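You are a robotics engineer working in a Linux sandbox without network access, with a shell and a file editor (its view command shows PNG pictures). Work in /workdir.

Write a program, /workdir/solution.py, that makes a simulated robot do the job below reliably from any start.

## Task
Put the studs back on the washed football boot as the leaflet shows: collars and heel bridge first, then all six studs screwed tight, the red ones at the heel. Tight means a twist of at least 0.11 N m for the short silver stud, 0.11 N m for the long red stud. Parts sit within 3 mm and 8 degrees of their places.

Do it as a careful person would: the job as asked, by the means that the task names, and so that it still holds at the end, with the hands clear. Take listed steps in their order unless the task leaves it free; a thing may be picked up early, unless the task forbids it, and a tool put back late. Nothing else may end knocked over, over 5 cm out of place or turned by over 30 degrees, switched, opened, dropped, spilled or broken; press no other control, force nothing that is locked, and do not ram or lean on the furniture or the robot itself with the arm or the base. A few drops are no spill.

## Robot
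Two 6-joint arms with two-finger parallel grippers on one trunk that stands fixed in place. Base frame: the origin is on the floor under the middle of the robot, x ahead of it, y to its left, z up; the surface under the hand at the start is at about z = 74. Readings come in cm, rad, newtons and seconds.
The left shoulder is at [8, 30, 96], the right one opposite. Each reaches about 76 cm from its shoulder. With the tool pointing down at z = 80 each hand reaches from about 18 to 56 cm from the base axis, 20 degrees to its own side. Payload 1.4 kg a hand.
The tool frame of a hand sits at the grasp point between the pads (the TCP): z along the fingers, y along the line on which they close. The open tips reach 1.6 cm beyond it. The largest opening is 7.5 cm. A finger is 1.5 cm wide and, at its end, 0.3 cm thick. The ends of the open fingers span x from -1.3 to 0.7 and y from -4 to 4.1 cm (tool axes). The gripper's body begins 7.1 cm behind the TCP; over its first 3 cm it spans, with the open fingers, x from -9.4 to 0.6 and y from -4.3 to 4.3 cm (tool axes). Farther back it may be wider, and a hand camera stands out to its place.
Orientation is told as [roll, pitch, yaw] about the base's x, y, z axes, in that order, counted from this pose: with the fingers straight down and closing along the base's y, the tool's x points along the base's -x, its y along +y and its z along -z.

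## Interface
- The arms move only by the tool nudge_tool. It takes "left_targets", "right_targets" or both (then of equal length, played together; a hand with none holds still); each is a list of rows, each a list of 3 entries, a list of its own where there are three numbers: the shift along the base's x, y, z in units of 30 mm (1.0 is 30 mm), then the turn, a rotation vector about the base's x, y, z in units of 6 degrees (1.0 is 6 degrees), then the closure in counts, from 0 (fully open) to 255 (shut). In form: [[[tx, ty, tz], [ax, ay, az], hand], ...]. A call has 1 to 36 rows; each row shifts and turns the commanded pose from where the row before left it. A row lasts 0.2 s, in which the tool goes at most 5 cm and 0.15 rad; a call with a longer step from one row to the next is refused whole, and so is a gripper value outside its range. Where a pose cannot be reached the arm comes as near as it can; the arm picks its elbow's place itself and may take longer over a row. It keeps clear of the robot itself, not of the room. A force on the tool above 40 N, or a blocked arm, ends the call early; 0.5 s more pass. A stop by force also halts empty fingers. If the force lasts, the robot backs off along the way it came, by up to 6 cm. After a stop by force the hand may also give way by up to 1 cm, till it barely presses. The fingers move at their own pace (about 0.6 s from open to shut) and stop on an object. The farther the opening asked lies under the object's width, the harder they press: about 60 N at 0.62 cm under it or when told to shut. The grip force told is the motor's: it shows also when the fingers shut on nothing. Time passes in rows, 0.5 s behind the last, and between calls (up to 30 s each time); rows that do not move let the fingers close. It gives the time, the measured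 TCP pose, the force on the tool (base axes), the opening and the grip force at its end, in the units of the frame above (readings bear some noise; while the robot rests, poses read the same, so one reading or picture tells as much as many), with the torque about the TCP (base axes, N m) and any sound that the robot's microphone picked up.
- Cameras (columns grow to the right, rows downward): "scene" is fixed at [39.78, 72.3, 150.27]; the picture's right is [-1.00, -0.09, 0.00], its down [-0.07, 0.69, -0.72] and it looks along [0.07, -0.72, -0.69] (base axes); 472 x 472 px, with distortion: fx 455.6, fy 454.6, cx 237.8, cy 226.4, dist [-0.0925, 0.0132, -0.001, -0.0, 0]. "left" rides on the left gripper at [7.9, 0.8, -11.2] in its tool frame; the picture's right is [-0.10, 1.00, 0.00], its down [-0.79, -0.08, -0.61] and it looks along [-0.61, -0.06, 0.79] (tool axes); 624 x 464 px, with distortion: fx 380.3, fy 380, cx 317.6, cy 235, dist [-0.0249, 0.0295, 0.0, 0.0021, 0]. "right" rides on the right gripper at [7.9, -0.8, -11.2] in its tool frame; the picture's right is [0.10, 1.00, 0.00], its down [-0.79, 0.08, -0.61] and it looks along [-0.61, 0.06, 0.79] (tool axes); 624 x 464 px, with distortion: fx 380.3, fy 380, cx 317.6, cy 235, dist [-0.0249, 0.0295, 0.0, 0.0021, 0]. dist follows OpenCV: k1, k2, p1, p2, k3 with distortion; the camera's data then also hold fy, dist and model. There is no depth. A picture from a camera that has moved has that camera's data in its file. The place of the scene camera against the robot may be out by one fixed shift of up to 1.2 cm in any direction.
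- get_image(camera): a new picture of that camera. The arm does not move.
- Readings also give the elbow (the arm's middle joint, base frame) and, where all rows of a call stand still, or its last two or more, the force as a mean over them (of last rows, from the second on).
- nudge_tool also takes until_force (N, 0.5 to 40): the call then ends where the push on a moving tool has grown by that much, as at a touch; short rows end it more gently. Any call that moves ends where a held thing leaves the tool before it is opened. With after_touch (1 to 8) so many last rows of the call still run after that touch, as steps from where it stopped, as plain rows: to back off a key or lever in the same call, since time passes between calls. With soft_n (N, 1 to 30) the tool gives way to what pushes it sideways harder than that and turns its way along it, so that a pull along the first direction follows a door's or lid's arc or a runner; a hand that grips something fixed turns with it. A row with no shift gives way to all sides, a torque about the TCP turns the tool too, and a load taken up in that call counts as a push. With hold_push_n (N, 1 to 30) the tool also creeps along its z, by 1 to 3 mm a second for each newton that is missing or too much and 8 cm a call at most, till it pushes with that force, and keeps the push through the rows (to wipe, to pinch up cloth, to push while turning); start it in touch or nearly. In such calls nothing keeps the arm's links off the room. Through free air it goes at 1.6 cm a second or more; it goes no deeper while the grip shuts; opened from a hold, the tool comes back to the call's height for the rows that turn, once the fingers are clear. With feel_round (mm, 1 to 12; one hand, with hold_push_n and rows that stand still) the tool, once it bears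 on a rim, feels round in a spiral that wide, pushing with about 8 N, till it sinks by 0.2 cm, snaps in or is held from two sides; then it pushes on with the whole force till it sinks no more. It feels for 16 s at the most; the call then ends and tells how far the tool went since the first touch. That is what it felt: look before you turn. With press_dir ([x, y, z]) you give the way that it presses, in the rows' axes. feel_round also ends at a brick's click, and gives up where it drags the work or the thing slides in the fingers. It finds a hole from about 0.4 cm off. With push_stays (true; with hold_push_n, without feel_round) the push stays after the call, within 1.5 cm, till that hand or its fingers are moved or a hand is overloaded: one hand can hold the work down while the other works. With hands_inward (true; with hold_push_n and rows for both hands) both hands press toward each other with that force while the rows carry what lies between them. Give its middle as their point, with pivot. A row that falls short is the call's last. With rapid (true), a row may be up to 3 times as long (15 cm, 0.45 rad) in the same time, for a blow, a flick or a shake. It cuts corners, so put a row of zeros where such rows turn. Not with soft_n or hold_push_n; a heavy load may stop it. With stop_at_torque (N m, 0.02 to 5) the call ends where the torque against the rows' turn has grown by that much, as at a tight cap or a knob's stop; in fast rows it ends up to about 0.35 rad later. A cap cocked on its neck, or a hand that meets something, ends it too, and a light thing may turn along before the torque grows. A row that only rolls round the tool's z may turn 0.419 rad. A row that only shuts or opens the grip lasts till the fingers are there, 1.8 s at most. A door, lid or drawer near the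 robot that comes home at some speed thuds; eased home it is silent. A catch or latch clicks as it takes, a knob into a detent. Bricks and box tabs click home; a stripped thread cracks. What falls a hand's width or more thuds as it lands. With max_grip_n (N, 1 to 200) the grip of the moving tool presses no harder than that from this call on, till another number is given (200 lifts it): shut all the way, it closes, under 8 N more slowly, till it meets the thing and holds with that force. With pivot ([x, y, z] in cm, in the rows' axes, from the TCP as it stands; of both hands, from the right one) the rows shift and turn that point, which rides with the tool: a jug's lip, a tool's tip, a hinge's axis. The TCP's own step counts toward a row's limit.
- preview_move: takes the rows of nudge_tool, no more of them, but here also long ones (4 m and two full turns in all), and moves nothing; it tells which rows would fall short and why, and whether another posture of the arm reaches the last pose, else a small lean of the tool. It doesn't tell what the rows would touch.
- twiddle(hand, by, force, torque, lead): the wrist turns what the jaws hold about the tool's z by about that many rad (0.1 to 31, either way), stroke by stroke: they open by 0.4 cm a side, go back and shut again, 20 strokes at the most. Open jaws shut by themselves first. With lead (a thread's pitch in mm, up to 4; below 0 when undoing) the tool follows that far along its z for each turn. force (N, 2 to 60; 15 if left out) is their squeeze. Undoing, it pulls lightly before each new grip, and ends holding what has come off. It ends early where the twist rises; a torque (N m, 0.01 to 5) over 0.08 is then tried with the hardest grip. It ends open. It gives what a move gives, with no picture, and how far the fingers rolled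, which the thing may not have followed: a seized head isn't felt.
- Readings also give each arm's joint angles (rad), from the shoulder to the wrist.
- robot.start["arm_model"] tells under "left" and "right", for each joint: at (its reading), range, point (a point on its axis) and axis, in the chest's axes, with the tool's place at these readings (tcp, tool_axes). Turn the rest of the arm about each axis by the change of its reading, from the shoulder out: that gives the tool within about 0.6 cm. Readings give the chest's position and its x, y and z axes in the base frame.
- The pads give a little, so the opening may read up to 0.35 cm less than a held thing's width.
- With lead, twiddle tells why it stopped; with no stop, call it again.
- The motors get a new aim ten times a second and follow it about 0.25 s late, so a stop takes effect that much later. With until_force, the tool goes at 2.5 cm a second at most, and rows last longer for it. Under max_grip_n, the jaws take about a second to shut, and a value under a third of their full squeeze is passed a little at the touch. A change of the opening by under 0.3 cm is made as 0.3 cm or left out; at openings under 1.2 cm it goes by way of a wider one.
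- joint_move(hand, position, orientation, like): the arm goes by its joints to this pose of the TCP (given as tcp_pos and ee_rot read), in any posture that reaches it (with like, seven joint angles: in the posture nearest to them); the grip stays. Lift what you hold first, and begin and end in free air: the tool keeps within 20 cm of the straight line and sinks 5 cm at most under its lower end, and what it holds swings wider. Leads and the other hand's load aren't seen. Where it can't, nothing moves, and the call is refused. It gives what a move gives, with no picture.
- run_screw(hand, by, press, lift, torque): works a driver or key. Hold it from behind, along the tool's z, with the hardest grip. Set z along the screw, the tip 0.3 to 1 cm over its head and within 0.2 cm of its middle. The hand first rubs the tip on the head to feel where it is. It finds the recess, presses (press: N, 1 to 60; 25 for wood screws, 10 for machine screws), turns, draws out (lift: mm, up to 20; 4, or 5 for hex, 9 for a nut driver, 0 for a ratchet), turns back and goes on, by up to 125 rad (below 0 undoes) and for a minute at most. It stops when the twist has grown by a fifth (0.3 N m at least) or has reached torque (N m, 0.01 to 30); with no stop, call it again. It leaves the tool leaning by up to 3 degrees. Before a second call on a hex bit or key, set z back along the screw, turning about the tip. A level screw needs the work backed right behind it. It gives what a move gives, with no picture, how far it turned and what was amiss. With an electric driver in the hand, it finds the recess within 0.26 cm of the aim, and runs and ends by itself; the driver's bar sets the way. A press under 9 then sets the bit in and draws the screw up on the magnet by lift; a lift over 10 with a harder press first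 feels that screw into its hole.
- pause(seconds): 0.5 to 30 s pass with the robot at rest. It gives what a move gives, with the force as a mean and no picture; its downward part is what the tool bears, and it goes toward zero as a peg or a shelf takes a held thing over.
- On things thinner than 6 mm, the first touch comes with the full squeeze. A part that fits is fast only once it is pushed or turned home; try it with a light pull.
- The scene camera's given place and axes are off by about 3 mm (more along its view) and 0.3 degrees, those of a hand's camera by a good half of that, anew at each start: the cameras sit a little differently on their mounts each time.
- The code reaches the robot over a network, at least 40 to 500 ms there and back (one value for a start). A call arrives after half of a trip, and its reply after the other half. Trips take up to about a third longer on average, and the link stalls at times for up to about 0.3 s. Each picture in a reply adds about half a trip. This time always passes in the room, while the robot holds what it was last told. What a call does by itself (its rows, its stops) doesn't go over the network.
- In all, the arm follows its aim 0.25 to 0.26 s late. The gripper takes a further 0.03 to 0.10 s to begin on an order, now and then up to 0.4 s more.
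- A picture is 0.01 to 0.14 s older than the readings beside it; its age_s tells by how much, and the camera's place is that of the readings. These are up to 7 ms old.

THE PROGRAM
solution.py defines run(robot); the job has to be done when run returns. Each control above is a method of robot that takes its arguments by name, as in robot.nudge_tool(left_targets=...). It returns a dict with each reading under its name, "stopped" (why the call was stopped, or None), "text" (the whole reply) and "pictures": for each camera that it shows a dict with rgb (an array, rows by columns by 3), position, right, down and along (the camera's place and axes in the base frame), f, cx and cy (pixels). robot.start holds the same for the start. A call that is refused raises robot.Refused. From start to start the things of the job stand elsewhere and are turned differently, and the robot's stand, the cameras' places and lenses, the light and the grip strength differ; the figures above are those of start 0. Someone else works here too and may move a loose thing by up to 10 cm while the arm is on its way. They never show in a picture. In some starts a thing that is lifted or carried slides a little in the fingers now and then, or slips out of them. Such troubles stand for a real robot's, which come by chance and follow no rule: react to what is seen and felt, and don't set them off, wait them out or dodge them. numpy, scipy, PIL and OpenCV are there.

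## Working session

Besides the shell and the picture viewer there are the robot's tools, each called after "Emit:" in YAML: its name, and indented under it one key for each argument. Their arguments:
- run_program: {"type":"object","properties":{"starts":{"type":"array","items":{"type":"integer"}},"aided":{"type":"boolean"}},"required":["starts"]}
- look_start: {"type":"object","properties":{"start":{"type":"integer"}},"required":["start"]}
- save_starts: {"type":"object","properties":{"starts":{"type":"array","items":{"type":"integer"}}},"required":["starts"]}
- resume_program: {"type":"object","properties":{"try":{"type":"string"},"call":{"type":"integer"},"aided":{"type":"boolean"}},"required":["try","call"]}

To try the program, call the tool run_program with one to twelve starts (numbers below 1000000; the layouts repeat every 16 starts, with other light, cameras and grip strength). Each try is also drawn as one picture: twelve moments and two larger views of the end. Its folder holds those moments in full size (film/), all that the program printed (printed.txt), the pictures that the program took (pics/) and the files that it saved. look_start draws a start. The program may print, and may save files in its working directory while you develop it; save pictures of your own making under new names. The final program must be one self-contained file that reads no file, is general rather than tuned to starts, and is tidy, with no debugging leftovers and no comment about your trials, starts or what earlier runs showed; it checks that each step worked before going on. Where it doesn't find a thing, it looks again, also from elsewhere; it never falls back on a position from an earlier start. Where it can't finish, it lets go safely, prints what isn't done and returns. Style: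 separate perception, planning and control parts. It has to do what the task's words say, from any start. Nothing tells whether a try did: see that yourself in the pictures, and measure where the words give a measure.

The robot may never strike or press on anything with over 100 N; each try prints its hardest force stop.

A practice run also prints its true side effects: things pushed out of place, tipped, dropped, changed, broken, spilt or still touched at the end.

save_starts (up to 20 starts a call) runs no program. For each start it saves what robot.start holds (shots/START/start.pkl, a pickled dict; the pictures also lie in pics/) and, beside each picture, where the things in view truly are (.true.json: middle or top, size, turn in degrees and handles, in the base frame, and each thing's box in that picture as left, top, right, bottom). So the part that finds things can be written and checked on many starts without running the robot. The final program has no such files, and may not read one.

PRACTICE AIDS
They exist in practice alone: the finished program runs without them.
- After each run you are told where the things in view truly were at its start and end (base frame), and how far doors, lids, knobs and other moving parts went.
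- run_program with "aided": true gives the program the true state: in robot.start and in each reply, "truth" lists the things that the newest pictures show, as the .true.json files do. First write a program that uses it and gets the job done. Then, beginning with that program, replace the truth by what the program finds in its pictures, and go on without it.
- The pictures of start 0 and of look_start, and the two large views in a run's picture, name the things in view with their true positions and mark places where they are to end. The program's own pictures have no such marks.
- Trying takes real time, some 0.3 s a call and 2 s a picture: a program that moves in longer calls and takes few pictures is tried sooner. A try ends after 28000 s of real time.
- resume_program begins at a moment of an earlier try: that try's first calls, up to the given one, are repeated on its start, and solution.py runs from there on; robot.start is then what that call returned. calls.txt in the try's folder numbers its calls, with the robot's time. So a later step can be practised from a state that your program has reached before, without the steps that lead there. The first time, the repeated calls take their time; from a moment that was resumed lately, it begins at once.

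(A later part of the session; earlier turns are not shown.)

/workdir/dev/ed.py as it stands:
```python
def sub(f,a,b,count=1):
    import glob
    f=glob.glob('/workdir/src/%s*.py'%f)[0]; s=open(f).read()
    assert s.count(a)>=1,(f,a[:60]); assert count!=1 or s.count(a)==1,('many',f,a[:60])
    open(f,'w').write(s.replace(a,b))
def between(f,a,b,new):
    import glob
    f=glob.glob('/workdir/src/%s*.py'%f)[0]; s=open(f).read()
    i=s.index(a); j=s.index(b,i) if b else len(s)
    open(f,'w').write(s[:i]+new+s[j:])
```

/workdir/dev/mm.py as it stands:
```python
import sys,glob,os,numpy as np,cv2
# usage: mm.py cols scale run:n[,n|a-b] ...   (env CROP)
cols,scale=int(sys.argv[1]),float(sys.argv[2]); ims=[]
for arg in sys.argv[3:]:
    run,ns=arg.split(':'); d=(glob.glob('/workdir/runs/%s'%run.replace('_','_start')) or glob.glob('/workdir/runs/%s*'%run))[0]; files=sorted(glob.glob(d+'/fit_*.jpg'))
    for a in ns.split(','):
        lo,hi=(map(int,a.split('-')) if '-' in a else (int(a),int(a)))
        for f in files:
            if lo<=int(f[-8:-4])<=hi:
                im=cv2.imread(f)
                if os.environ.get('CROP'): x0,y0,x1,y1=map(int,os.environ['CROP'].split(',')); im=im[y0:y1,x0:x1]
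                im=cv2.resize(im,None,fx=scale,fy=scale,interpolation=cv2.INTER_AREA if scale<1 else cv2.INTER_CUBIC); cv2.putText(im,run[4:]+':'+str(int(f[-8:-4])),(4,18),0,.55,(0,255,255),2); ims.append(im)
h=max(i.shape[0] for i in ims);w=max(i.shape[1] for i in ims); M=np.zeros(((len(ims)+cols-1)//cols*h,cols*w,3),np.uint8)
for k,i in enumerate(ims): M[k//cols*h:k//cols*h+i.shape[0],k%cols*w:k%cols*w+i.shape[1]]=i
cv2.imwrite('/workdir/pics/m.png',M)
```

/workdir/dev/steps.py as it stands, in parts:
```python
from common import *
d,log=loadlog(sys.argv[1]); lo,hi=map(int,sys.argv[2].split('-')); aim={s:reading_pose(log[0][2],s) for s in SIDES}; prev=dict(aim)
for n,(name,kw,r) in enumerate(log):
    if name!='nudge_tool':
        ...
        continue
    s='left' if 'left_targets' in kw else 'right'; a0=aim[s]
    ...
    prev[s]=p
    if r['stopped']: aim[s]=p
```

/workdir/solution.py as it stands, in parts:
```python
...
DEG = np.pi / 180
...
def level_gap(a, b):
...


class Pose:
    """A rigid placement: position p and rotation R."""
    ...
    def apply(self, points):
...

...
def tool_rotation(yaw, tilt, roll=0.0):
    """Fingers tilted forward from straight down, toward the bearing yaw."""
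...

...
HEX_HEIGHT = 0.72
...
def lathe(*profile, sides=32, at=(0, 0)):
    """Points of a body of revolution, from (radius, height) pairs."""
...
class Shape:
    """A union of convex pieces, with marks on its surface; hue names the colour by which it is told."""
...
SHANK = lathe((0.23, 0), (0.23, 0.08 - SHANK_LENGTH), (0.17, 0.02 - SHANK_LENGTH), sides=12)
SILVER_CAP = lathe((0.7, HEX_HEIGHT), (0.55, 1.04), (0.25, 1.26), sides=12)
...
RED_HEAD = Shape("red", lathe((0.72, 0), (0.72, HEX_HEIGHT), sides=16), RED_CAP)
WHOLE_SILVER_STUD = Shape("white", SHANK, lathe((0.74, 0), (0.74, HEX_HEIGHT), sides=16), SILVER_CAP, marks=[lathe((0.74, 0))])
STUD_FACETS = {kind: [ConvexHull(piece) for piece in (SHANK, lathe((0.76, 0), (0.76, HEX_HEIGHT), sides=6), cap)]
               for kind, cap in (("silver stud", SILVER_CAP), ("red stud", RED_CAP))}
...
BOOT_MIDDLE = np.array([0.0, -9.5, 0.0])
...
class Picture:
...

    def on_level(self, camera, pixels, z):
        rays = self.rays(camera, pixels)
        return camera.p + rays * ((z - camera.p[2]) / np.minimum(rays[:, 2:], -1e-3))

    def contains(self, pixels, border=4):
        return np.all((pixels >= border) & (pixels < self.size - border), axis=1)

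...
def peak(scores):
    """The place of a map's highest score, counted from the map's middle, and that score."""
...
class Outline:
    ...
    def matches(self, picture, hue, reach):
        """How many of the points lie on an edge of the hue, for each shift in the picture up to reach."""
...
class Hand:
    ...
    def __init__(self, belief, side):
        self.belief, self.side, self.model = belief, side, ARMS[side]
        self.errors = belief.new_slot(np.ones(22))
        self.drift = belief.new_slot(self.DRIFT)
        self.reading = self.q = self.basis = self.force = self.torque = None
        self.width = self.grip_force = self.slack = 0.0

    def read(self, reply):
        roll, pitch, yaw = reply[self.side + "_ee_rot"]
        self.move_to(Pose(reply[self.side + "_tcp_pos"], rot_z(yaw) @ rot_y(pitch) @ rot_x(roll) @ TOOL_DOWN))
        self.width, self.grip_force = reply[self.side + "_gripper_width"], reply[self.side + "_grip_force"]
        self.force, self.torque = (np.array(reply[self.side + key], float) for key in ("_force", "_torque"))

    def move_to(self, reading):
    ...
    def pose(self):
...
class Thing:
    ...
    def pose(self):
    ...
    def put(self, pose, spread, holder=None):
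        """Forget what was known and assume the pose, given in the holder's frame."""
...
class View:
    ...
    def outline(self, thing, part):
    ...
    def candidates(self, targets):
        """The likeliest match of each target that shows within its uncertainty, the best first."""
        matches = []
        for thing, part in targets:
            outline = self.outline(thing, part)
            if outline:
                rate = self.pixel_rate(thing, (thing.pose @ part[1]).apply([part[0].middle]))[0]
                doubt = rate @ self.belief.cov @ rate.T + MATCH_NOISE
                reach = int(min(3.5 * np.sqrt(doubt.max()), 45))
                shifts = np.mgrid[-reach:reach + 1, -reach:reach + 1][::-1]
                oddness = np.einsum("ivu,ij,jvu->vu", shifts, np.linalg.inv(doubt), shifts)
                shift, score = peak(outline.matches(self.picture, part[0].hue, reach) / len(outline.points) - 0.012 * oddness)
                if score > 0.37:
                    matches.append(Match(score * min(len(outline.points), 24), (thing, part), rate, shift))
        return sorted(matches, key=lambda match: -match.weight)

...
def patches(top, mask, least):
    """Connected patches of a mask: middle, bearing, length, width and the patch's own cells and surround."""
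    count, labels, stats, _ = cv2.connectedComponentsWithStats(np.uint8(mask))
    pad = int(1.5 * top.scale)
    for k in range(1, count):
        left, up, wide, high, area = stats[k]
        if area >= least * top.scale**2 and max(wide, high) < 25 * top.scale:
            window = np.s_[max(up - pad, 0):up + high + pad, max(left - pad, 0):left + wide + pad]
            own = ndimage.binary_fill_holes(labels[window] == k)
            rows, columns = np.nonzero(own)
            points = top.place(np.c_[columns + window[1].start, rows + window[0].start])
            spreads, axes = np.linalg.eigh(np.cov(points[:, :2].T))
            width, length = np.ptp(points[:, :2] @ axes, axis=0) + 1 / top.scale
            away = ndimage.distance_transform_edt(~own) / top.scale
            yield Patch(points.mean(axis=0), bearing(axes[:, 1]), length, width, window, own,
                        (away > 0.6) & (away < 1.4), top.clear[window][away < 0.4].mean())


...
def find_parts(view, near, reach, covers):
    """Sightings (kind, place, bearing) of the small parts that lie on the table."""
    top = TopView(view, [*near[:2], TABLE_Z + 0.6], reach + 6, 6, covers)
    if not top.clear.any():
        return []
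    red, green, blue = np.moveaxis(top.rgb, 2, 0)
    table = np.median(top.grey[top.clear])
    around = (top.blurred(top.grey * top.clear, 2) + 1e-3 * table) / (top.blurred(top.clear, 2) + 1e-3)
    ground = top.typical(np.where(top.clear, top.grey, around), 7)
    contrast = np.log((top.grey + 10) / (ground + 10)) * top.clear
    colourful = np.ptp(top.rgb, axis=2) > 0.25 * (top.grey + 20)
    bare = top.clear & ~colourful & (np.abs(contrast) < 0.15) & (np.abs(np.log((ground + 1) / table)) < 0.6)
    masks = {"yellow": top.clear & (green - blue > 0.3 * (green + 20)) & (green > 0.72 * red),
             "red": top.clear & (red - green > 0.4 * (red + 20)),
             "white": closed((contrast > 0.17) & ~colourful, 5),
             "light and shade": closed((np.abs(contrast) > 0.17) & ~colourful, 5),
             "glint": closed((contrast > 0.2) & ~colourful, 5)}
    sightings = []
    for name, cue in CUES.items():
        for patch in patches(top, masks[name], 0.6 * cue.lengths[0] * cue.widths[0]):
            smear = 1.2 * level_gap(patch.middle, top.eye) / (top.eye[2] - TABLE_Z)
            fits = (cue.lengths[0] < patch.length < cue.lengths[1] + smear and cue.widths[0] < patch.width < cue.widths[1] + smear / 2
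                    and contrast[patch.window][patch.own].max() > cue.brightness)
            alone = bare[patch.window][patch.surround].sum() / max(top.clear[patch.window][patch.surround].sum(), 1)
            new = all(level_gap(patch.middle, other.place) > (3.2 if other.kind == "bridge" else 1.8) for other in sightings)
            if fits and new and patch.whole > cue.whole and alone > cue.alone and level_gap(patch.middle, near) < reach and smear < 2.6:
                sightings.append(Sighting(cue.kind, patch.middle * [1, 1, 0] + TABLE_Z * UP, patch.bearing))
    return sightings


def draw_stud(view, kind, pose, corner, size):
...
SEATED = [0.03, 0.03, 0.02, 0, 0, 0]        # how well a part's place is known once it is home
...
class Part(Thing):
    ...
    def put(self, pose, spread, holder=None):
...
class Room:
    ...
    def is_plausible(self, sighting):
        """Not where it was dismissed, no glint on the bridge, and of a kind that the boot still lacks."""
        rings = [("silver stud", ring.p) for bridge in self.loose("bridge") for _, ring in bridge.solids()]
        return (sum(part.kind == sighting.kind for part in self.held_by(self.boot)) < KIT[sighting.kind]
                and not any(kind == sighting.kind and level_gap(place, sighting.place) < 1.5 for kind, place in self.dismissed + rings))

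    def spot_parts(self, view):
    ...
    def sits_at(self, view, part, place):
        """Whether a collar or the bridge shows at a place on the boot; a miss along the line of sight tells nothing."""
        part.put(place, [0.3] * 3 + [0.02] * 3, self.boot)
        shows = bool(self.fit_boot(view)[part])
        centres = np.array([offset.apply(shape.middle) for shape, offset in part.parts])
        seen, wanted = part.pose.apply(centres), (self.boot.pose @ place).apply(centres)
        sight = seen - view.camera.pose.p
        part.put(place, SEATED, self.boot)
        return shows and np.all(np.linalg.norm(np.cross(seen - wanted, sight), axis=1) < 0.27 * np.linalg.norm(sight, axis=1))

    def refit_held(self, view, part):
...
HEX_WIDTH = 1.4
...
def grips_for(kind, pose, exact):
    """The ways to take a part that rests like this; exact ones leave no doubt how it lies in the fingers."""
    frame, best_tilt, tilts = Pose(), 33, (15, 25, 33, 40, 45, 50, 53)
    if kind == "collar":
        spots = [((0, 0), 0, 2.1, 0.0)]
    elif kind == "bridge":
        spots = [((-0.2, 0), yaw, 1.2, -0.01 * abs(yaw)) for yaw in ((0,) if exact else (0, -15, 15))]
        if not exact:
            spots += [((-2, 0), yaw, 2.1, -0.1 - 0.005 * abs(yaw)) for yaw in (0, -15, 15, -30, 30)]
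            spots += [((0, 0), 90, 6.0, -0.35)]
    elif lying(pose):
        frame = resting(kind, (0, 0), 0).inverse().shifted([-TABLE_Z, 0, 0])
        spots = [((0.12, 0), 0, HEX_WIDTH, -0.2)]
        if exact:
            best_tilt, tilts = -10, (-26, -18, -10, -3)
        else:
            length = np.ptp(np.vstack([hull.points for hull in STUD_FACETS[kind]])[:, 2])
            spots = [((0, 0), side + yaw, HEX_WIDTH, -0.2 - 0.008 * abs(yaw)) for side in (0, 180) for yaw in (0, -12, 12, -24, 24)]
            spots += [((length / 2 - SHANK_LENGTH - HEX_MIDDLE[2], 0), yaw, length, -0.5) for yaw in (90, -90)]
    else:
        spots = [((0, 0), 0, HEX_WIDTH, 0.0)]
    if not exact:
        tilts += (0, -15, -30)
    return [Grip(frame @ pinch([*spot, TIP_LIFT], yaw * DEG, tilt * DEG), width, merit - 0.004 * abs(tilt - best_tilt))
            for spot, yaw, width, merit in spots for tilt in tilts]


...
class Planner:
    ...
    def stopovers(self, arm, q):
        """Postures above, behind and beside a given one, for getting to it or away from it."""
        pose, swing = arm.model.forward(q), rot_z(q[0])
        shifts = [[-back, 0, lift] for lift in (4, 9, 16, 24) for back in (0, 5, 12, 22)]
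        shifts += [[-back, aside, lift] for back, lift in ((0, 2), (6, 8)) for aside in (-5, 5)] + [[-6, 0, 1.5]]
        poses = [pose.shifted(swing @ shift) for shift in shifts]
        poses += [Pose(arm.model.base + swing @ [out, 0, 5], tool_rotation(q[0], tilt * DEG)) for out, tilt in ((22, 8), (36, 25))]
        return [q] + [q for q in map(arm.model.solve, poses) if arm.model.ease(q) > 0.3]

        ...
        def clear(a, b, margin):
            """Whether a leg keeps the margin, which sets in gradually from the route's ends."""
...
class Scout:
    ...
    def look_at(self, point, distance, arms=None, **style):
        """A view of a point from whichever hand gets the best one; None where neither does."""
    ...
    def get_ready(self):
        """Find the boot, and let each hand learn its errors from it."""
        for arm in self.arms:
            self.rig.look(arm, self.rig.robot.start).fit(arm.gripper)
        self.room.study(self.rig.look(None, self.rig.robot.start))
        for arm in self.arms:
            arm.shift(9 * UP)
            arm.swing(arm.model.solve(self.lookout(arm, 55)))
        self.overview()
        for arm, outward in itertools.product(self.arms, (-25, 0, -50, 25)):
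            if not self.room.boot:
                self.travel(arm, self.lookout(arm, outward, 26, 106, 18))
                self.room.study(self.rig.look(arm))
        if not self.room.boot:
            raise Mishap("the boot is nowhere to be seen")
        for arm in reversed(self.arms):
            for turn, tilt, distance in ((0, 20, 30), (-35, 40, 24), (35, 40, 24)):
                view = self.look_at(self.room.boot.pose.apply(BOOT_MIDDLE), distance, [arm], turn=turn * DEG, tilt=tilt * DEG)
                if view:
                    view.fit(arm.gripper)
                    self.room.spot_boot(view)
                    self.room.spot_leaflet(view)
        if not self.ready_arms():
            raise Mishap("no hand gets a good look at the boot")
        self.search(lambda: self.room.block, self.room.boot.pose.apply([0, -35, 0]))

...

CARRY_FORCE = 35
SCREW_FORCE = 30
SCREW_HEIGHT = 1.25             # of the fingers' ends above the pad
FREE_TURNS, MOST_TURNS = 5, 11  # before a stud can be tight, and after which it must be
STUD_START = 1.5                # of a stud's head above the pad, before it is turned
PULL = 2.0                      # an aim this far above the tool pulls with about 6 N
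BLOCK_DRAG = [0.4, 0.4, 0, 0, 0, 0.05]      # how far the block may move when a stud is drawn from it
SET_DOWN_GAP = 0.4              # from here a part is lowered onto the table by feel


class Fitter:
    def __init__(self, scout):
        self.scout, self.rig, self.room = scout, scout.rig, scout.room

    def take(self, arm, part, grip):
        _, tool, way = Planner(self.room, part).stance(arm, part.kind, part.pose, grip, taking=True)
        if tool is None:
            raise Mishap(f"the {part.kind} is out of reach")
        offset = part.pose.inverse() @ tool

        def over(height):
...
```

```bash
cd /workdir/dev; grep -n "force\|torque\|on_level" harness.py full.py steps.py mm.py playback*.py replay.py | head -30; cat harness.py; cat build.sh full.py; cat ed.py
```

```text
harness.py:28:    say(tag,arm.side[0],'p',h.pose.p,'lag',e[:3],'F',h.force,'w',h.width)
steps.py:10:    if lo<=n<=hi: print(n,s[0],len(kw[s+'_targets']),'cmd',Z@(aim[s].p-a0.p),'moved',Z@(p.p-prev[s].p),'lag',Z@(p.p-aim[s].p),'rotlag',np.round(Z@aim[s].twist_to(p)[3:]/DEG,1),'F',np.round(Z@np.array(r[s+'_force']),1),'w',r[s+'_gripper_width'],r['stopped'] or '')

# ---- development harness (not part of the final program) ----
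import pickle as _pickle, traceback as _tb, sys as _sys, os as _os, time as _time
np.set_printoptions(precision=2, suppress=True, linewidth=200)
class Log:
    def __init__(s, robot):
        s.robot=robot; s.start=robot.start; s.Refused=robot.Refused; s.n=0; s.last=robot.start; s.npic=0
        s.log=[('start',{},s.strip(robot.start))]
    def strip(s,r):
        r=dict(r); r['pictures']={c:{k:v for k,v in p.items() if k!='rgb'} for c,p in (r.get('pictures') or {}).items()}; return r
    def __getattr__(s,name):
        f=getattr(s.robot,name)
        def call(**kw):
            r=f(**kw); s.log.append((name,kw,s.strip(r))); s.n+=1
            if 'left_tcp_pos' in r: s.last=r
            return r
        return call
    def note(s,name,**kw): s.log.append((name,kw,None))
    def save(s): _pickle.dump(s.log,open('log.pkl','wb'))
_R=None
_T=None
def say(*a):
    global _T
    _T=_T or open('trace.txt','w')
    print(_R.n if _R else '-',*a,file=_T,flush=True)
def show(arm,tag=''):
    h=arm.hand; e=arm.aim.twist_to(h.reading)
    say(tag,arm.side[0],'p',h.pose.p,'lag',e[:3],'F',h.force,'w',h.width)
def run(robot):
    global _R
    _R=robot=Log(robot)
    try: main(robot)
    except Exception: _tb.print_exc(file=_sys.stdout)
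    finally: robot.save(); say('END calls',robot.n); print('END calls',robot.n,'time',robot.last['time_s'],'cpu %.0f'%_time.process_time())
_NM={'collar':'collar','bridge':'bridge','red stud':'red','silver stud':'silver'}
def truth(name,near):
    for n,kw,r in _R.log[::-1]:
        if r and r.get('truth'):
            T=[t for t in r['truth'] if name in t['name'] and level_gap(t['centre'],near)<3]
            if T: t=min(T,key=lambda t:level_gap(t['centre'],near)); return (t['centre'],t['yaw'],t['tilt'])
class _Pick(_pickle.Pickler):
    def persistent_id(s,o):
        if isinstance(o,Log): return 'robot'
        if isinstance(o,type) and globals().get(o.__name__) is o: return 'g:'+o.__name__
        return _NAMES.get(id(o))
class _Unpick(_pickle.Unpickler):
    def persistent_load(s,k): return s.robot if k=='robot' else _OBJS[k] if k in _OBJS else globals().get(k[2:],SILVER_HEAD)
_OBJS={'o:'+k:v for k,v in list(globals().items()) if isinstance(v,Shape)}; _OBJS.update({'a:'+k:v for k,v in ARMS.items()}); _NAMES={id(v):k for k,v in _OBJS.items()}
def checkpoint(state,tag=''):
    with open('ck_%d.pkl'%_R.n,'wb') as f: _Pick(f).dump(state)
    say('CHECKPOINT',tag,'t=%.0f'%_R.last['time_s'])
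def restore(robot,run,n):
    run=run.replace('_','_start') if 'start' not in run else run
    import glob
    with open(glob.glob('/workdir/runs/%s*/ck_%d.pkl'%(run,n))[0],'rb') as f:
        u=_Unpick(f); u.robot=robot; robot.n=n; return u.load()
def _wrap(cls,name,before=None,after=None):
    f=getattr(cls,name)
    def g(*a,**k):
        if before: before(*a,**k)
        r=f(*a,**k)
        if after: after(r,*a,**k)
        return r
    setattr(cls,name,g)
def _tool(p): return '%s y%.0f t%.0f'%(p.p,(bearing(p.R[:,1])-np.pi/2)/DEG,np.arctan2(-p.R[2,0],-p.R[2,2])/DEG)
def _draw(v,things,tag):
    im=np.clip(v.picture.rgb,0,255).astype(np.uint8).copy()
    for t in things:
        for part in t.parts:
            if part[0].hue or isinstance(t,Part):
                o=v.outline(t,part)
                if o:
                    for u in o.pixels: im[int(round(u[1])),int(round(u[0]))]=(0,255,255)
    cv2.imwrite('fit_%04d.jpg'%_R.n,im[::-1,::-1,::-1] if v.camera.holder else im[...,::-1],[cv2.IMWRITE_JPEG_QUALITY,92])
_W=[]
def trace(level=1):
    _wrap(Job,'do',before=lambda j,step:checkpoint(j,str(step)))
    _wrap(Job,'choose',after=lambda r,*a:r and say('choose %.2f'%r.score,r.arm.side,r.part.kind,r.part.pose.p,'grip',_tool(r.part.pose@r.grip.tool),'to',r.goal.p))
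    _wrap(Mishap,'__init__',before=lambda m,*a:say('MISHAP',*a,' '.join(_W[-20:]),_W.clear() or ''))
    _wrap(Room,'study',after=lambda r,room,v:say('study',room.boot and room.boot.pose.p,'leaf %.2f'%room.leaflet_score,room.block and room.block.pose.p,[(p.kind[:3],*np.round(p.pose.p[:2]).astype(int).tolist()) for p in room.parts if p.holder is not room.boot]))
    _wrap(Arm,'lower',after=lambda r,arm,pose,*a,**k:show(arm,'lowered %s'%(np.array([arm.ahead,np.cross(UP,arm.ahead),UP])@(arm.hand.pose.p-pose.p))))
    _wrap(Fitter,'take',after=lambda r,f,arm,part,grip:say('took',arm.hand.width,part.local.p-grip.tool.inverse().p))
    _wrap(Planner,'sweep',after=lambda r,p,arm,*a:say('sweep',arm.side,'%.2f'%r[0],r[1] and np.degrees(r[1:])))
    _wrap(Wrench,'tighten',before=lambda w:_W.clear(),after=lambda r,w:say('tight',truth(_NM[w.part.kind],w.part.pose.p),'strokes',sum(x[0]=='|' for x in _W),' '.join(x.split()[1][1:] for x in _W if x[0]=='|'),'::',' '.join(_W[-22:]),_W.clear() or ''))
    _wrap(Wrench,'grip',after=lambda r,w:_W.append('|%d z%+.1f %.2f'%(_R.n,w.arm.hand.pose.p[2]-w.at(w.first).p[2],w.arm.hand.width)))
    _wrap(Wrench,'arc',after=lambda r,w,*a:w.arm.closure==255 and _W.append('%.2f'%w.arm.hand.width))
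    _wrap(Fitter,'catches',after=lambda r,f,arm,*a:show(arm,'catches %s'%r))
    _wrap(Fitter,"start_stud",after=lambda r,f,arm,part,place:say('started',truth(_NM[part.kind],part.pose.p)))
    _wrap(Fitter,'seat',after=lambda r,f,arm,part,place:say('seated',part.pose.p,truth(_NM[part.kind],part.pose.p)))
    _wrap(View,'fit',after=lambda r,v,*t:_draw(v,t,''))
    _wrap(Room,'refit',after=lambda r,room,v,part,*a:(not part.holder and 'stud' in part.kind and _draw(v,[part],''),say(' refit',r,part.kind,part.pose.p,'h%.0f'%(bearing(part.pose.R[:,1])/DEG-90))))
    if level>1:
        _wrap(View,'fit',after=lambda r,v,*t:say(' fit',' | '.join(' '.join('%s%.2f'%(getattr(k,'kind',k.parts[0][0].hue)[:2],x) for x in xs) for k,xs in r.items() if xs)))
        _wrap(View,'agreement',after=lambda r,v,t:say(' agree %.2f'%r))
        _wrap(Planner,'route',after=lambda r,p,arm,goal,s:say(' route',arm.side[0],r and len(r),_tool(goal)))
        _wrap(Arm,'shut',after=lambda r,arm,f:(f!=SCREW_FORCE or not 1.2<r<1.6) and show(arm,' shut'))
        _wrap(Arm,'play',after=lambda r,arm,*a,**k:(r or 'out of reach' in _R.last['text']) and show(arm,' STOP '+(r or 'out of reach')[:70]))
#!/bin/bash
cd /workdir; cat src/[a-y]_*.py dev/harness.py "dev/$1" > solution.py; python -c "import ast;ast.parse(open('/workdir/solution.py').read())"
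def main(robot):
    trace(2); job=Job(robot)
    try: job.work()
    finally: checkpoint(job,'end')
def sub(f,a,b,count=1):
    import glob
    f=glob.glob('/workdir/src/%s*.py'%f)[0]; s=open(f).read()
    assert s.count(a)>=1,(f,a[:60]); assert count!=1 or s.count(a)==1,('many',f,a[:60])
    open(f,'w').write(s.replace(a,b))
def between(f,a,b,new):
    import glob
    f=glob.glob('/workdir/src/%s*.py'%f)[0]; s=open(f).read()
    i=s.index(a); j=s.index(b,i) if b else len(s)
    open(f,'w').write(s[:i]+new+s[j:])
```

```bash
cd /workdir/dev; cat > /tmp/e.py <<'E'
from ed import *
between('c_','    def on_level(','    def contains(','')
sub('d_','''        self.reading = self.q = self.basis = self.force = self.torque = None
        self.width = self.grip_force = self.slack = 0.0
''','''        self.reading = self.q = self.basis = None
        self.width = self.slack = 0.0
''')
sub('d_','''        self.width, self.grip_force = reply[self.side + "_gripper_width"], reply[self.side + "_grip_force"]
        self.force, self.torque = (np.array(reply[self.side + key], float) for key in ("_force", "_torque"))
''','''        self.width = reply[self.side + "_gripper_width"]
''')
sub('e_','spreads, axes = np.linalg.eigh(','_, axes = np.linalg.eigh(')
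sub('b_','''WHOLE_SILVER_STUD = Shape("white", SHANK, lathe((0.74, 0), (0.74, HEX_HEIGHT), sides=16), SILVER_CAP, marks=[lathe((0.74, 0))])''',
'''WHOLE_SILVER_STUD = Shape("white", SHANK, lathe((0.74, 0), (0.74, HEX_HEIGHT), sides=16), SILVER_CAP,
                          marks=[lathe((0.74, 0))])''')
sub('d_','''                shift, score = peak(outline.matches(self.picture, part[0].hue, reach) / len(outline.points) - 0.012 * oddness)
''','''                likeness = outline.matches(self.picture, part[0].hue, reach) / len(outline.points)
                shift, score = peak(likeness - 0.012 * oddness)
''')
sub('e_','''            fits = (cue.lengths[0] < patch.length < cue.lengths[1] + smear and cue.widths[0] < patch.width < cue.widths[1] + smear / 2
                    and contrast[patch.window][patch.own].max() > cue.brightness)
            alone = bare[patch.window][patch.surround].sum() / max(top.clear[patch.window][patch.surround].sum(), 1)
            new = all(level_gap(patch.middle, other.place) > (3.2 if other.kind == "bridge" else 1.8) for other in sightings)
            if fits and new and patch.whole > cue.whole and alone > cue.alone and level_gap(patch.middle, near) < reach and smear < 2.6:
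''','''            fits = (cue.lengths[0] < patch.length < cue.lengths[1] + smear
                    and cue.widths[0] < patch.width < cue.widths[1] + smear / 2
                    and contrast[patch.window][patch.own].max() > cue.brightness)
            alone = bare[patch.window][patch.surround].sum() / max(top.clear[patch.window][patch.surround].sum(), 1)
            distinct = patch.whole > cue.whole and alone > cue.alone and smear < 2.6
            new = all(level_gap(patch.middle, other.place) > (3.2 if other.kind == "bridge" else 1.8)
                      for other in sightings)
            if fits and distinct and new and level_gap(patch.middle, near) < reach:
''')
sub('f_','''                and not any(kind == sighting.kind and level_gap(place, sighting.place) < 1.5 for kind, place in self.dismissed + rings))''',
'''                and not any(kind == sighting.kind and level_gap(place, sighting.place) < 1.5
                            for kind, place in self.dismissed + rings))''')
sub('f_','''        part.put(place, SEATED, self.boot)
        return shows and np.all(np.linalg.norm(np.cross(seen - wanted, sight), axis=1) < 0.27 * np.linalg.norm(sight, axis=1))
''','''        misses = np.linalg.norm(np.cross(seen - wanted, sight), axis=1) / np.linalg.norm(sight, axis=1)
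        part.put(place, SEATED, self.boot)
        return shows and np.all(misses < 0.27)
''')
sub('g_','''            spots = [((0, 0), side + yaw, HEX_WIDTH, -0.2 - 0.008 * abs(yaw)) for side in (0, 180) for yaw in (0, -12, 12, -24, 24)]''',
'''            spots = [((0, 0), side + yaw, HEX_WIDTH, -0.2 - 0.008 * abs(yaw))
                     for side in (0, 180) for yaw in (0, -12, 12, -24, 24)]''')
sub('g_','''        poses += [Pose(arm.model.base + swing @ [out, 0, 5], tool_rotation(q[0], tilt * DEG)) for out, tilt in ((22, 8), (36, 25))]''',
'''        poses += [Pose(arm.model.base + swing @ [out, 0, 5], tool_rotation(q[0], tilt * DEG))
                  for out, tilt in ((22, 8), (36, 25))]''')
sub('i_','''        for arm in reversed(self.arms):
            for turn, tilt, distance in ((0, 20, 30), (-35, 40, 24), (35, 40, 24)):
                view = self.look_at(self.room.boot.pose.apply(BOOT_MIDDLE), distance, [arm], turn=turn * DEG, tilt=tilt * DEG)
''','''        for arm in reversed(self.arms):
            for turn, tilt, distance in ((0, 20, 30), (-35, 40, 24), (35, 40, 24)):
                middle = self.room.boot.pose.apply(BOOT_MIDDLE)
                view = self.look_at(middle, distance, [arm], turn=turn * DEG, tilt=tilt * DEG)
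''')
between('i_','CARRY_FORCE = 35','\n\nclass Fitter','''CARRY_FORCE = 35
SCREW_FORCE = 30
SCREW_HEIGHT = 1.25                         # of the fingers' ends above the pad
FREE_TURNS, MOST_TURNS = 5, 11              # before a stud can be tight, and after which it must be
STUD_START = 1.5                            # of a stud's head above the pad, before it is turned
PULL = 2.0                                  # an aim this far above the tool pulls with about 6 N
BLOCK_DRAG = [0.4, 0.4, 0, 0, 0, 0.05]      # how far the block may move when a stud is drawn from it
SET_DOWN_GAP = 0.4                          # from here a part is lowered onto the table by feel
''')
E
PYTHONPATH=.:$PYTHONPATH python /tmp/e.py; sed -i "s/'F',h.force,/'F',np.array(_R.last[arm.side+'_force']),/" harness.py
cd /workdir; cat src/[a-y]_*.py > solution.py; python -c "
import importlib.util as u
s=u.spec_from_file_location('s','solution.py');m=u.module_from_spec(s);s.loader.exec_module(m);print('ok')"; awk 'length>121{print FILENAME": "FNR": "length}' solution.py; diff <(cat /tmp/src_045/[a-y]_*.py) solution.py | grep -c '^[<>]'; cp -r src /tmp/src_046; md5sum solution.py
```

```text
ok
solution.py: 829: 123
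solution.py: 1238: 122
solution.py: 1306: 125
solution.py: 1657: 123
solution.py: 1923: 123
solution.py: 1941: 123
53
48b627bb453bf19e6d1381d938e71721  solution.py
```

Emit:
run_program:
  starts: [300,301,302,303,304,305,306,307,308,309,310,311]
  aided: false

```text
start 300: the program ran to its end; ended at 1840 s after 1048 calls; force stops 0; side effects: none; picture: runs/046_start300/film.png
truly, at the start (base frame, cm): yellow stud collar middle [36.8, 15.6, 74.5], turned -67.0 degrees; yellow stud collar middle [53.1, 26.3, 74.5], turned 59.0 degrees; yellow stud collar middle [39.7, 5.4, 74.5], turned 8.0 degrees; yellow stud collar middle [57.5, 24.2, 74.5], turned -6.0 degrees; white heel bridge middle [56.0, 16.7, 74.5], turned -1.0 degrees; short silver stud middle [43.2, -34.8, 76.0], turned -69.0 degrees; short silver stud middle [44.8, -39.1, 76.0], turned -52.0 degrees; short silver stud middle [47.4, -33.2, 76.0], turned -35.0 degrees; short silver stud middle [49.0, -37.4, 76.0], turned -18.0 degrees; long red stud middle [51.6, -31.5, 76.3], turned -1.0 degrees; long red stud middle [53.2, -35.8, 76.3], turned 16.0 degrees; stud block middle [48.2, -35.3, 75.0], turned -69.0 degrees
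truly, at the end (base frame, cm): yellow stud collar middle [52.4, -17.0, 89.8], turned -175.0 degrees; yellow stud collar middle [48.0, -17.0, 89.8], turned -11.0 degrees; yellow stud collar middle [52.9, -11.0, 89.8], turned -62.0 degrees; yellow stud collar middle [46.6, -11.0, 89.8], turned -126.0 degrees; white heel bridge middle [50.0, 1.7, 89.8], turned 90.0 degrees; short silver stud middle [52.4, -17.0, 90.3], turned -117.0 degrees; short silver stud middle [48.0, -17.0, 90.3], turned -53.0 degrees; short silver stud middle [46.6, -11.0, 90.3], turned -40.0 degrees; short silver stud middle [52.8, -11.0, 90.3], turned -55.0 degrees; long red stud middle [52.0, 1.8, 90.6], turned 2.0 degrees; long red stud middle [48.0, 1.8, 90.6], turned -7.0 degrees; stud block middle [47.6, -35.3, 75.0], turned -69.0 degrees

start 301: the program ran to its end; ended at 2313 s after 1106 calls; force stops 0; side effects: none; picture: runs/046_start301/film.png
truly, at the start (base frame, cm): yellow stud collar middle [45.4, 22.4, 74.5], turned -78.0 degrees; yellow stud collar middle [51.4, 23.0, 74.5], turned -81.0 degrees; yellow stud collar middle [59.1, 17.1, 74.5], turned 92.0 degrees; yellow stud collar middle [43.6, 28.3, 74.5], turned -114.0 degrees; white heel bridge middle [59.0, 33.9, 74.5], turned 153.0 degrees; short silver stud middle [41.2, -24.9, 76.0], turned -66.0 degrees; short silver stud middle [43.1, -29.1, 76.0], turned -49.0 degrees; short silver stud middle [45.3, -23.1, 76.0], turned -32.0 degrees; short silver stud middle [47.2, -27.3, 76.0], turned -15.0 degrees; long red stud middle [49.4, -21.2, 76.3], turned 2.0 degrees; long red stud middle [51.3, -25.4, 76.3], turned 19.0 degrees; stud block middle [46.2, -25.2, 75.0], turned -66.0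 degrees; leaflet middle [79.8, -12.8, 87.3], turned -107.0 degrees
truly, at the end (base frame, cm): yellow stud collar middle [57.4, -12.0, 89.8], turned -110.0 degrees; yellow stud collar middle [57.9, -6.0, 89.8], turned -104.0 degrees; yellow stud collar middle [51.6, -6.0, 89.8], turned 53.0 degrees; yellow stud collar middle [53.0, -12.0, 89.8], turned -150.0 degrees; white heel bridge middle [55.0, 6.7, 89.8], turned 90.0 degrees; short silver stud middle [57.8, -6.0, 90.3], turned -55.0 degrees; short silver stud middle [53.0, -12.0, 90.3], turned -90.0 degrees; short silver stud middle [51.7, -6.0, 90.3], turned -92.0 degrees; short silver stud middle [57.4, -12.0, 90.3], turned -11.0 degrees; long red stud middle [57.0, 6.8, 90.6], turned 10.0 degrees; long red stud middle [53.0, 6.8, 90.6], turned 10.0 degrees; stud block middle [45.8, -25.1, 75.0], turned -65.0 degrees

start 302: the program ran to its end; ended at 2075 s after 1120 calls; force stops 0; side effects: none; picture: runs/046_start302/film.png
truly, at the start (base frame, cm): yellow stud collar middle [41.6, 39.6, 74.5], turned 118.0 degrees; yellow stud collar middle [61.6, 27.4, 74.5], turned -64.0 degrees; yellow stud collar middle [43.0, 49.6, 74.5], turned -170.0 degrees; white heel bridge middle [67.7, 37.2, 74.5], turned -142.0 degrees; short silver stud middle [42.8, -2.7, 76.0], turned -128.0 degrees; short silver stud middle [48.3, -20.0, 74.7], turned -84.0 degrees; short silver stud middle [46.3, -5.4, 76.0], turned -94.0 degrees; short silver stud middle [43.5, -9.1, 76.0], turned -77.0 degrees; long red stud middle [49.8, -8.2, 76.3], turned -60.0 degrees; long red stud middle [47.0, -11.8, 76.3], turned -43.0 degrees; stud block middle [44.9, -7.2, 75.0], turned -128.0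 degrees; leaflet middle [80.5, 10.3, 87.3], turned -93.0 degrees
truly, at the end (base frame, cm): yellow stud collar middle [52.4, 3.0, 89.8], turned 28.0 degrees; yellow stud collar middle [52.8, 9.0, 89.8], turned -150.0 degrees; yellow stud collar middle [46.6, 9.1, 89.8], turned -111.0 degrees; yellow stud collar middle [48.0, 3.0, 89.8], turned 115.0 degrees; white heel bridge middle [50.0, 21.8, 89.8], turned -91.0 degrees; short silver stud middle [48.0, 3.0, 90.3], turned -174.0 degrees; short silver stud middle [46.7, 9.0, 90.3], turned 33.0 degrees; short silver stud middle [52.9, 9.0, 90.3], turned -130.0 degrees; short silver stud middle [52.4, 3.0, 90.3], turned -107.0 degrees; long red stud middle [48.0, 21.8, 90.6], turned -104.0 degrees; long red stud middle [52.0, 21.8, 90.6], turned -44.0 degrees; black drip cup middle [-6.7, -68.3, 75.0], turned 175.0 degrees

start 303: the program ran to its end; ended at 2342 s after 1404 calls; force stops 0; side effects: none; picture: runs/046_start303/film.png
truly, at the start (base frame, cm): yellow stud collar middle [33.5, 26.0, 74.5], turned 90.0 degrees; yellow stud collar middle [42.1, 32.7, 74.5], turned -157.0 degrees; yellow stud collar middle [54.2, 26.4, 74.5], turned 79.0 degrees; yellow stud collar middle [48.2, 29.9, 74.5], turned -100.0 degrees; white heel bridge middle [57.3, 38.0, 74.5], turned 168.0 degrees; short silver stud middle [49.4, -20.0, 76.0], turned -85.0 degrees; short silver stud middle [49.8, -24.6, 76.0], turned -68.0 degrees; short silver stud middle [53.9, -19.6, 76.0], turned -51.0 degrees; short silver stud middle [54.3, -24.2, 76.0], turned -34.0 degrees; long red stud middle [58.4, -19.2, 76.3], turned -17.0 degrees; long red stud middle [58.8, -23.8, 76.3], turned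 0.0 degrees; stud block middle [54.1, -21.9, 75.0], turned -85.0 degrees; leaflet middle [71.6, 11.6, 87.3], turned -91.0 degrees
truly, at the end (base frame, cm): yellow stud collar middle [52.8, 4.0, 89.8], turned 79.0 degrees; yellow stud collar middle [52.4, -2.0, 89.8], turned 146.0 degrees; yellow stud collar middle [46.6, 4.0, 89.8], turned 47.0 degrees; yellow stud collar middle [48.0, -2.0, 89.8], turned -154.0 degrees; white heel bridge middle [50.0, 16.7, 89.8], turned 90.0 degrees; short silver stud middle [52.4, -2.0, 90.3], turned -107.0 degrees; short silver stud middle [52.8, 4.0, 90.3], turned -44.0 degrees; short silver stud middle [48.0, -2.0, 90.3], turned -57.0 degrees; short silver stud middle [46.7, 4.0, 90.3], turned -143.0 degrees; long red stud middle [52.0, 16.8, 90.6], turned -14.0 degrees; long red stud middle [48.0, 16.8, 90.6], turned 24.0 degrees; black drip cup middle [-6.7, -73.3, 75.0], turned 175.0 degrees
Trouble: the thread of the silver stud does not catch.
Trouble: no silver stud is to be seen within reach.
Trouble: no silver stud is to be seen within reach.
Trouble: no silver stud is to be seen within reach.
Trouble: no silver stud is to be seen within reach.
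Trouble: the fingers missed the silver stud.

start 304: the program ran to its end; ended at 2435 s after 1128 calls; force stops 0; side effects: none; picture: runs/046_start304/film.png
truly, at the start (base frame, cm): yellow stud collar middle [52.4, 26.4, 74.5], turned 75.0 degrees; yellow stud collar middle [57.7, 38.1, 74.5], turned 165.0 degrees; yellow stud collar middle [44.5, 16.1, 74.5], turned 145.0 degrees; yellow stud collar middle [62.6, 16.6, 74.5], turned -84.0 degrees; white heel bridge middle [73.0, 19.2, 74.5], turned 116.0 degrees; short silver stud middle [42.3, -24.1, 76.0], turned -95.0 degrees; short silver stud middle [41.8, -28.7, 76.0], turned -78.0 degrees; short silver stud middle [46.7, -24.5, 76.0], turned -61.0 degrees; short silver stud middle [46.3, -29.1, 76.0], turned -44.0 degrees; long red stud middle [51.2, -25.0, 76.3], turned -27.0 degrees; long red stud middle [50.8, -29.5, 76.3], turned -10.0 degrees; stud block middle [46.5, -26.8, 75.0], turned -95.0 degrees
truly, at the end (base frame, cm): yellow stud collar middle [53.0, -12.0, 89.8], turned -2.0 degrees; yellow stud collar middle [57.9, -6.0, 89.8], turned 103.0 degrees; yellow stud collar middle [57.4, -12.0, 89.8], turned 104.0 degrees; yellow stud collar middle [51.6, -6.0, 89.8], turned -135.0 degrees; white heel bridge middle [55.0, 6.7, 89.8], turned 90.0 degrees; short silver stud middle [51.7, -6.0, 90.3], turned -106.0 degrees; short silver stud middle [53.0, -12.0, 90.3], turned -87.0 degrees; short silver stud middle [57.4, -12.0, 90.3], turned -67.0 degrees; short silver stud middle [57.8, -6.0, 90.3], turned -67.0 degrees; long red stud middle [53.0, 6.8, 90.6], turned -20.0 degrees; long red stud middle [57.0, 6.8, 90.6], turned 11.0 degrees; stud block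 middle [45.9, -26.9, 75.0], turned -95.0 degrees

start 305: the program ran to its end; ended at 2207 s after 1123 calls; force stops 0; side effects: none; picture: runs/046_start305/film.png
truly, at the start (base frame, cm): yellow stud collar middle [34.6, 35.1, 74.5], turned 16.0 degrees; yellow stud collar middle [38.7, 49.1, 74.5], turned -49.0 degrees; yellow stud collar middle [53.6, 34.7, 74.5], turned -128.0 degrees; yellow stud collar middle [54.5, 27.7, 74.5], turned -51.0 degrees; white heel bridge middle [77.0, 37.6, 74.5], turned -70.0 degrees; short silver stud middle [50.0, -5.5, 74.7], turned 152.0 degrees; short silver stud middle [40.9, -18.1, 76.0], turned -62.0 degrees; short silver stud middle [44.4, -12.7, 76.0], turned -45.0 degrees; short silver stud middle [45.3, -17.2, 76.0], turned -28.0 degrees; long red stud middle [48.8, -11.9, 76.3], turned -11.0 degrees; long red stud middle [49.7, -16.4, 76.3], turned 6.0 degrees; stud block middle [44.8, -15.0, 75.0], turned -79.0 degrees
truly, at the end (base frame, cm): yellow stud collar middle [48.0, 3.0, 89.8], turned 153.0 degrees; yellow stud collar middle [52.8, 9.0, 89.8], turned -168.0 degrees; yellow stud collar middle [52.4, 3.0, 89.8], turned 168.0 degrees; yellow stud collar middle [46.6, 9.0, 89.8], turned -11.0 degrees; white heel bridge middle [50.0, 21.8, 89.8], turned -90.0 degrees; short silver stud middle [46.7, 9.0, 90.3], turned 35.0 degrees; short silver stud middle [52.9, 9.0, 90.3], turned -65.0 degrees; short silver stud middle [52.4, 3.0, 90.3], turned -62.0 degrees; short silver stud middle [48.0, 3.0, 90.3], turned -64.0 degrees; long red stud middle [52.0, 21.8, 90.6], turned -1.0 degrees; long red stud middle [48.0, 21.8, 90.6], turned 22.0 degrees

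start 306: the program ran to its end; ended at 2140 s after 1126 calls; force stops 0; side effects: none; picture: runs/046_start306/film.png
truly, at the start (base frame, cm): yellow stud collar middle [38.8, 19.6, 74.5], turned -72.0 degrees; yellow stud collar middle [53.8, 29.1, 74.5], turned 114.0 degrees; yellow stud collar middle [43.4, 12.7, 74.5], turned 93.0 degrees; yellow stud collar middle [43.8, 31.0, 74.5], turned 57.0 degrees; white heel bridge middle [75.6, 27.8, 74.5], turned 127.0 degrees; short silver stud middle [39.5, -23.7, 76.0], turned -68.0 degrees; short silver stud middle [41.3, -27.9, 76.0], turned -51.0 degrees; short silver stud middle [43.7, -22.0, 76.0], turned -34.0 degrees; short silver stud middle [45.4, -26.2, 76.0], turned -17.0 degrees; long red stud middle [47.9, -20.3, 76.3], turned 0.0 degrees; long red stud middle [49.6, -24.6, 76.3], turned 17.0 degrees; stud block middle [44.6, -24.1, 75.0], turned -68.0 degrees; leaflet middle [72.0, -2.7, 87.3], turned -86.0 degrees
truly, at the end (base frame, cm): yellow stud collar middle [48.0, -7.0, 89.8], turned -117.0 degrees; yellow stud collar middle [52.4, -7.0, 89.8], turned 62.0 degrees; yellow stud collar middle [52.8, -1.0, 89.8], turned 69.0 degrees; yellow stud collar middle [46.6, -1.1, 89.8], turned -13.0 degrees; white heel bridge middle [50.0, 11.7, 89.8], turned 90.0 degrees; short silver stud middle [52.4, -7.0, 90.3], turned -122.0 degrees; short silver stud middle [52.8, -1.0, 90.3], turned -67.0 degrees; short silver stud middle [48.0, -7.0, 90.3], turned -54.0 degrees; short silver stud middle [46.6, -1.0, 90.3], turned -20.0 degrees; long red stud middle [48.0, 11.8, 90.6], turned 24.0 degrees; long red stud middle [52.0, 11.8, 90.6], turned 14.0 degrees; stud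 block middle [44.2, -24.1, 75.0], turned -68.0 degrees

start 307: the program ran to its end; ended at 1918 s after 1043 calls; force stops 0; side effects: none; picture: runs/046_start307/film.png
truly, at the start (base frame, cm): yellow stud collar middle [34.0, -16.4, 74.5], turned -95.0 degrees; yellow stud collar middle [45.8, -10.2, 74.5], turned 93.0 degrees; yellow stud collar middle [62.0, -13.3, 74.5], turned 42.0 degrees; yellow stud collar middle [58.6, 2.3, 74.5], turned -158.0 degrees; white heel bridge middle [51.0, -4.9, 74.5], turned -99.0 degrees; short silver stud middle [48.8, -43.9, 76.0], turned -106.0 degrees; short silver stud middle [47.5, -48.4, 76.0], turned -89.0 degrees; short silver stud middle [53.1, -45.2, 76.0], turned -72.0 degrees; short silver stud middle [51.8, -49.6, 76.0], turned -55.0 degrees; long red stud middle [57.4, -46.5, 76.3], turned -38.0 degrees; long red stud middle [56.1, -50.9, 76.3], turned -21.0 degrees; stud block middle [52.5, -47.4, 75.0], turned -106.0 degrees
truly, at the end (base frame, cm): yellow stud collar middle [46.6, -31.0, 89.8], turned -145.0 degrees; yellow stud collar middle [48.0, -37.0, 89.8], turned 89.0 degrees; yellow stud collar middle [52.9, -31.0, 89.8], turned 14.0 degrees; yellow stud collar middle [52.4, -37.0, 89.8], turned 139.0 degrees; white heel bridge middle [50.0, -18.2, 89.8], turned -92.0 degrees; short silver stud middle [48.0, -37.0, 90.3], turned 156.0 degrees; short silver stud middle [52.4, -37.0, 90.3], turned -103.0 degrees; short silver stud middle [46.7, -31.0, 90.3], turned 161.0 degrees; short silver stud middle [52.8, -31.0, 90.3], turned -105.0 degrees; long red stud middle [48.0, -18.2, 90.6], turned -48.0 degrees; long red stud middle [52.0, -18.2, 90.6], turned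 -21.0 degrees; stud block middle [52.0, -47.3, 75.0], turned -107.0 degrees

start 308: the program ran to its end; ended at 1947 s after 1123 calls; force stops 0; side effects: none; picture: runs/046_start308/film.png
truly, at the start (base frame, cm): yellow stud collar middle [47.4, 27.5, 74.5], turned -7.0 degrees; yellow stud collar middle [47.4, 41.1, 74.5], turned 165.0 degrees; yellow stud collar middle [58.6, 17.7, 74.5], turned 42.0 degrees; yellow stud collar middle [51.7, 31.7, 74.5], turned -17.0 degrees; white heel bridge middle [65.3, 30.9, 74.5], turned 5.0 degrees; short silver stud middle [35.9, -18.5, 76.0], turned -71.0 degrees; short silver stud middle [37.4, -22.9, 76.0], turned -54.0 degrees; short silver stud middle [40.2, -17.1, 76.0], turned -37.0 degrees; short silver stud middle [41.7, -21.4, 76.0], turned -20.0 degrees; long red stud middle [44.4, -15.6, 76.3], turned -3.0 degrees; long red stud middle [45.9, -19.9, 76.3], turned 14.0 degrees; stud block middle [40.9, -19.2, 75.0], turned -71.0 degrees; leaflet middle [77.8, -7.2, 87.3], turned -86.0 degrees
truly, at the end (base frame, cm): yellow stud collar middle [52.8, -1.0, 89.8], turned -42.0 degrees; yellow stud collar middle [48.0, -7.1, 89.8], turned 95.0 degrees; yellow stud collar middle [46.7, -1.0, 89.8], turned -32.0 degrees; yellow stud collar middle [52.4, -7.0, 89.8], turned -85.0 degrees; white heel bridge middle [49.9, 11.8, 89.8], turned -91.0 degrees; short silver stud middle [52.4, -7.0, 90.3], turned -87.0 degrees; short silver stud middle [48.0, -7.0, 90.3], turned -86.0 degrees; short silver stud middle [52.8, -1.0, 90.3], turned -57.0 degrees; short silver stud middle [46.6, -1.0, 90.3], turned -12.0 degrees; long red stud middle [52.0, 11.8, 90.6], turned -9.0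 degrees; long red stud middle [48.0, 11.8, 90.6], turned 22.0 degrees; stud block middle [40.6, -19.3, 75.0], turned -71.0 degrees

start 309: the program ran to its end; ended at 1950 s after 1099 calls; force stops 0; side effects: none; picture: runs/046_start309/film.png
truly, at the start (base frame, cm): yellow stud collar middle [28.2, 4.3, 74.5], turned 68.0 degrees; yellow stud collar middle [33.8, 23.0, 74.5], turned -116.0 degrees; yellow stud collar middle [61.6, 7.5, 74.5], turned 49.0 degrees; yellow stud collar middle [44.3, 23.0, 74.5], turned -73.0 degrees; white heel bridge middle [61.6, 15.1, 74.5], turned 30.0 degrees; short silver stud middle [38.9, -21.3, 76.0], turned -92.0 degrees; short silver stud middle [51.6, -31.6, 74.7], turned 78.0 degrees; short silver stud middle [43.4, -21.5, 76.0], turned -58.0 degrees; short silver stud middle [43.2, -26.1, 76.0], turned -41.0 degrees; long red stud middle [47.9, -21.7, 76.3], turned -24.0 degrees; long red stud middle [47.7, -26.3, 76.3], turned -7.0 degrees; stud block middle [43.3, -23.8, 75.0], turned -92.0 degrees
truly, at the end (base frame, cm): yellow stud collar middle [52.8, -6.0, 89.8], turned -7.0 degrees; yellow stud collar middle [52.4, -12.0, 89.8], turned -159.0 degrees; yellow stud collar middle [46.7, -6.0, 89.8], turned 68.0 degrees; yellow stud collar middle [48.0, -12.0, 89.8], turned -121.0 degrees; white heel bridge middle [50.0, 6.7, 89.8], turned 90.0 degrees; short silver stud middle [52.9, -6.0, 90.3], turned -122.0 degrees; short silver stud middle [46.6, -6.0, 90.3], turned 62.0 degrees; short silver stud middle [48.0, -12.0, 90.3], turned -127.0 degrees; short silver stud middle [52.4, -12.0, 90.3], turned -65.0 degrees; long red stud middle [48.0, 6.8, 90.6], turned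 -50.0 degrees; long red stud middle [52.0, 6.8, 90.6], turned 8.0 degrees; stud block middle [42.8, -23.8, 75.0], turned -93.0 degrees

start 310: the program ran to its end; ended at 2280 s after 1139 calls; force stops 0; side effects: none; picture: runs/046_start310/film.png
truly, at the start (base frame, cm): yellow stud collar middle [19.6, 41.0, 74.5], turned 69.0 degrees; yellow stud collar middle [30.1, 53.8, 74.5], turned 21.0 degrees; yellow stud collar middle [42.5, 50.3, 74.5], turned -122.0 degrees; white heel bridge middle [29.9, 46.2, 74.5], turned -156.0 degrees; short silver stud middle [55.7, 16.3, 76.0], turned -69.0 degrees; short silver stud middle [57.3, 12.0, 76.0], turned -52.0 degrees; short silver stud middle [59.9, 17.9, 76.0], turned -35.0 degrees; short silver stud middle [61.5, 13.6, 76.0], turned -18.0 degrees; long red stud middle [64.1, 19.5, 76.3], turned -1.0 degrees; long red stud middle [65.7, 15.2, 76.3], turned 16.0 degrees; stud block middle [60.7, 15.7, 75.0], turned -69.0 degrees; leaflet middle [56.7, 59.0, 87.3], turned -42.0 degrees; black drip cup middle [61.2, -63.6, 75.0], turned -140.0 degrees
truly, at the end (base frame, cm): yellow stud collar middle [52.6, 28.6, 89.8], turned -35.0 degrees; yellow stud collar middle [44.3, 28.8, 89.8], turned 40.0 degrees; yellow stud collar middle [48.6, 33.2, 89.8], turned -135.0 degrees; yellow stud collar middle [49.5, 25.5, 89.8], turned -141.0 degrees; white heel bridge middle [37.6, 40.1, 89.8], turned -45.0 degrees; short silver stud middle [49.5, 25.5, 90.3], turned -102.0 degrees; short silver stud middle [52.6, 28.6, 90.3], turned -64.0 degrees; short silver stud middle [44.3, 28.7, 90.3], turned -92.0 degrees; short silver stud middle [48.7, 33.1, 90.3], turned -21.0 degrees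; long red stud middle [39.0, 41.6, 90.6], turned -60.0 degrees; long red stud middle [36.2, 38.7, 90.6], turned 30.0 degrees
Trouble: the collar is not where it was.

start 311: the program ran to its end; ended at 1832 s after 1081 calls; force stops 0; side effects: none; picture: runs/046_start311/film.png
truly, at the start (base frame, cm): yellow stud collar middle [35.1, 13.7, 74.5], turned 6.0 degrees; yellow stud collar middle [43.5, 17.8, 74.5], turned -135.0 degrees; yellow stud collar middle [51.5, 9.0, 74.5], turned -157.0 degrees; yellow stud collar middle [37.5, 19.4, 74.5], turned -68.0 degrees; white heel bridge middle [62.3, 16.4, 74.5], turned -170.0 degrees; short silver stud middle [43.4, -38.6, 76.0], turned -59.0 degrees; short silver stud middle [45.7, -42.6, 76.0], turned -42.0 degrees; short silver stud middle [47.2, -36.4, 76.0], turned -25.0 degrees; short silver stud middle [49.6, -40.3, 76.0], turned -8.0 degrees; long red stud middle [51.1, -34.1, 76.3], turned 9.0 degrees; long red stud middle [53.5, -38.0, 76.3], turned 26.0 degrees; stud block middle [48.4, -38.3, 75.0], turned -59.0 degrees
truly, at the end (base frame, cm): white heel bridge middle [49.9, 1.8, 89.8], turned -90.0 degrees; short silver stud middle [48.0, -17.0, 90.3], turned -65.0 degrees; short silver stud middle [52.4, -17.0, 90.3], turned -6.0 degrees; short silver stud middle [52.8, -11.0, 90.3], turned -8.0 degrees; short silver stud middle [46.7, -11.0, 90.3], turned 4.0 degrees; long red stud middle [52.0, 1.8, 90.6], turned 30.0 degrees; long red stud middle [48.0, 1.8, 90.6], turned 44.0 degrees; stud block middle [47.9, -38.2, 75.0], turned -60.0 degrees
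```

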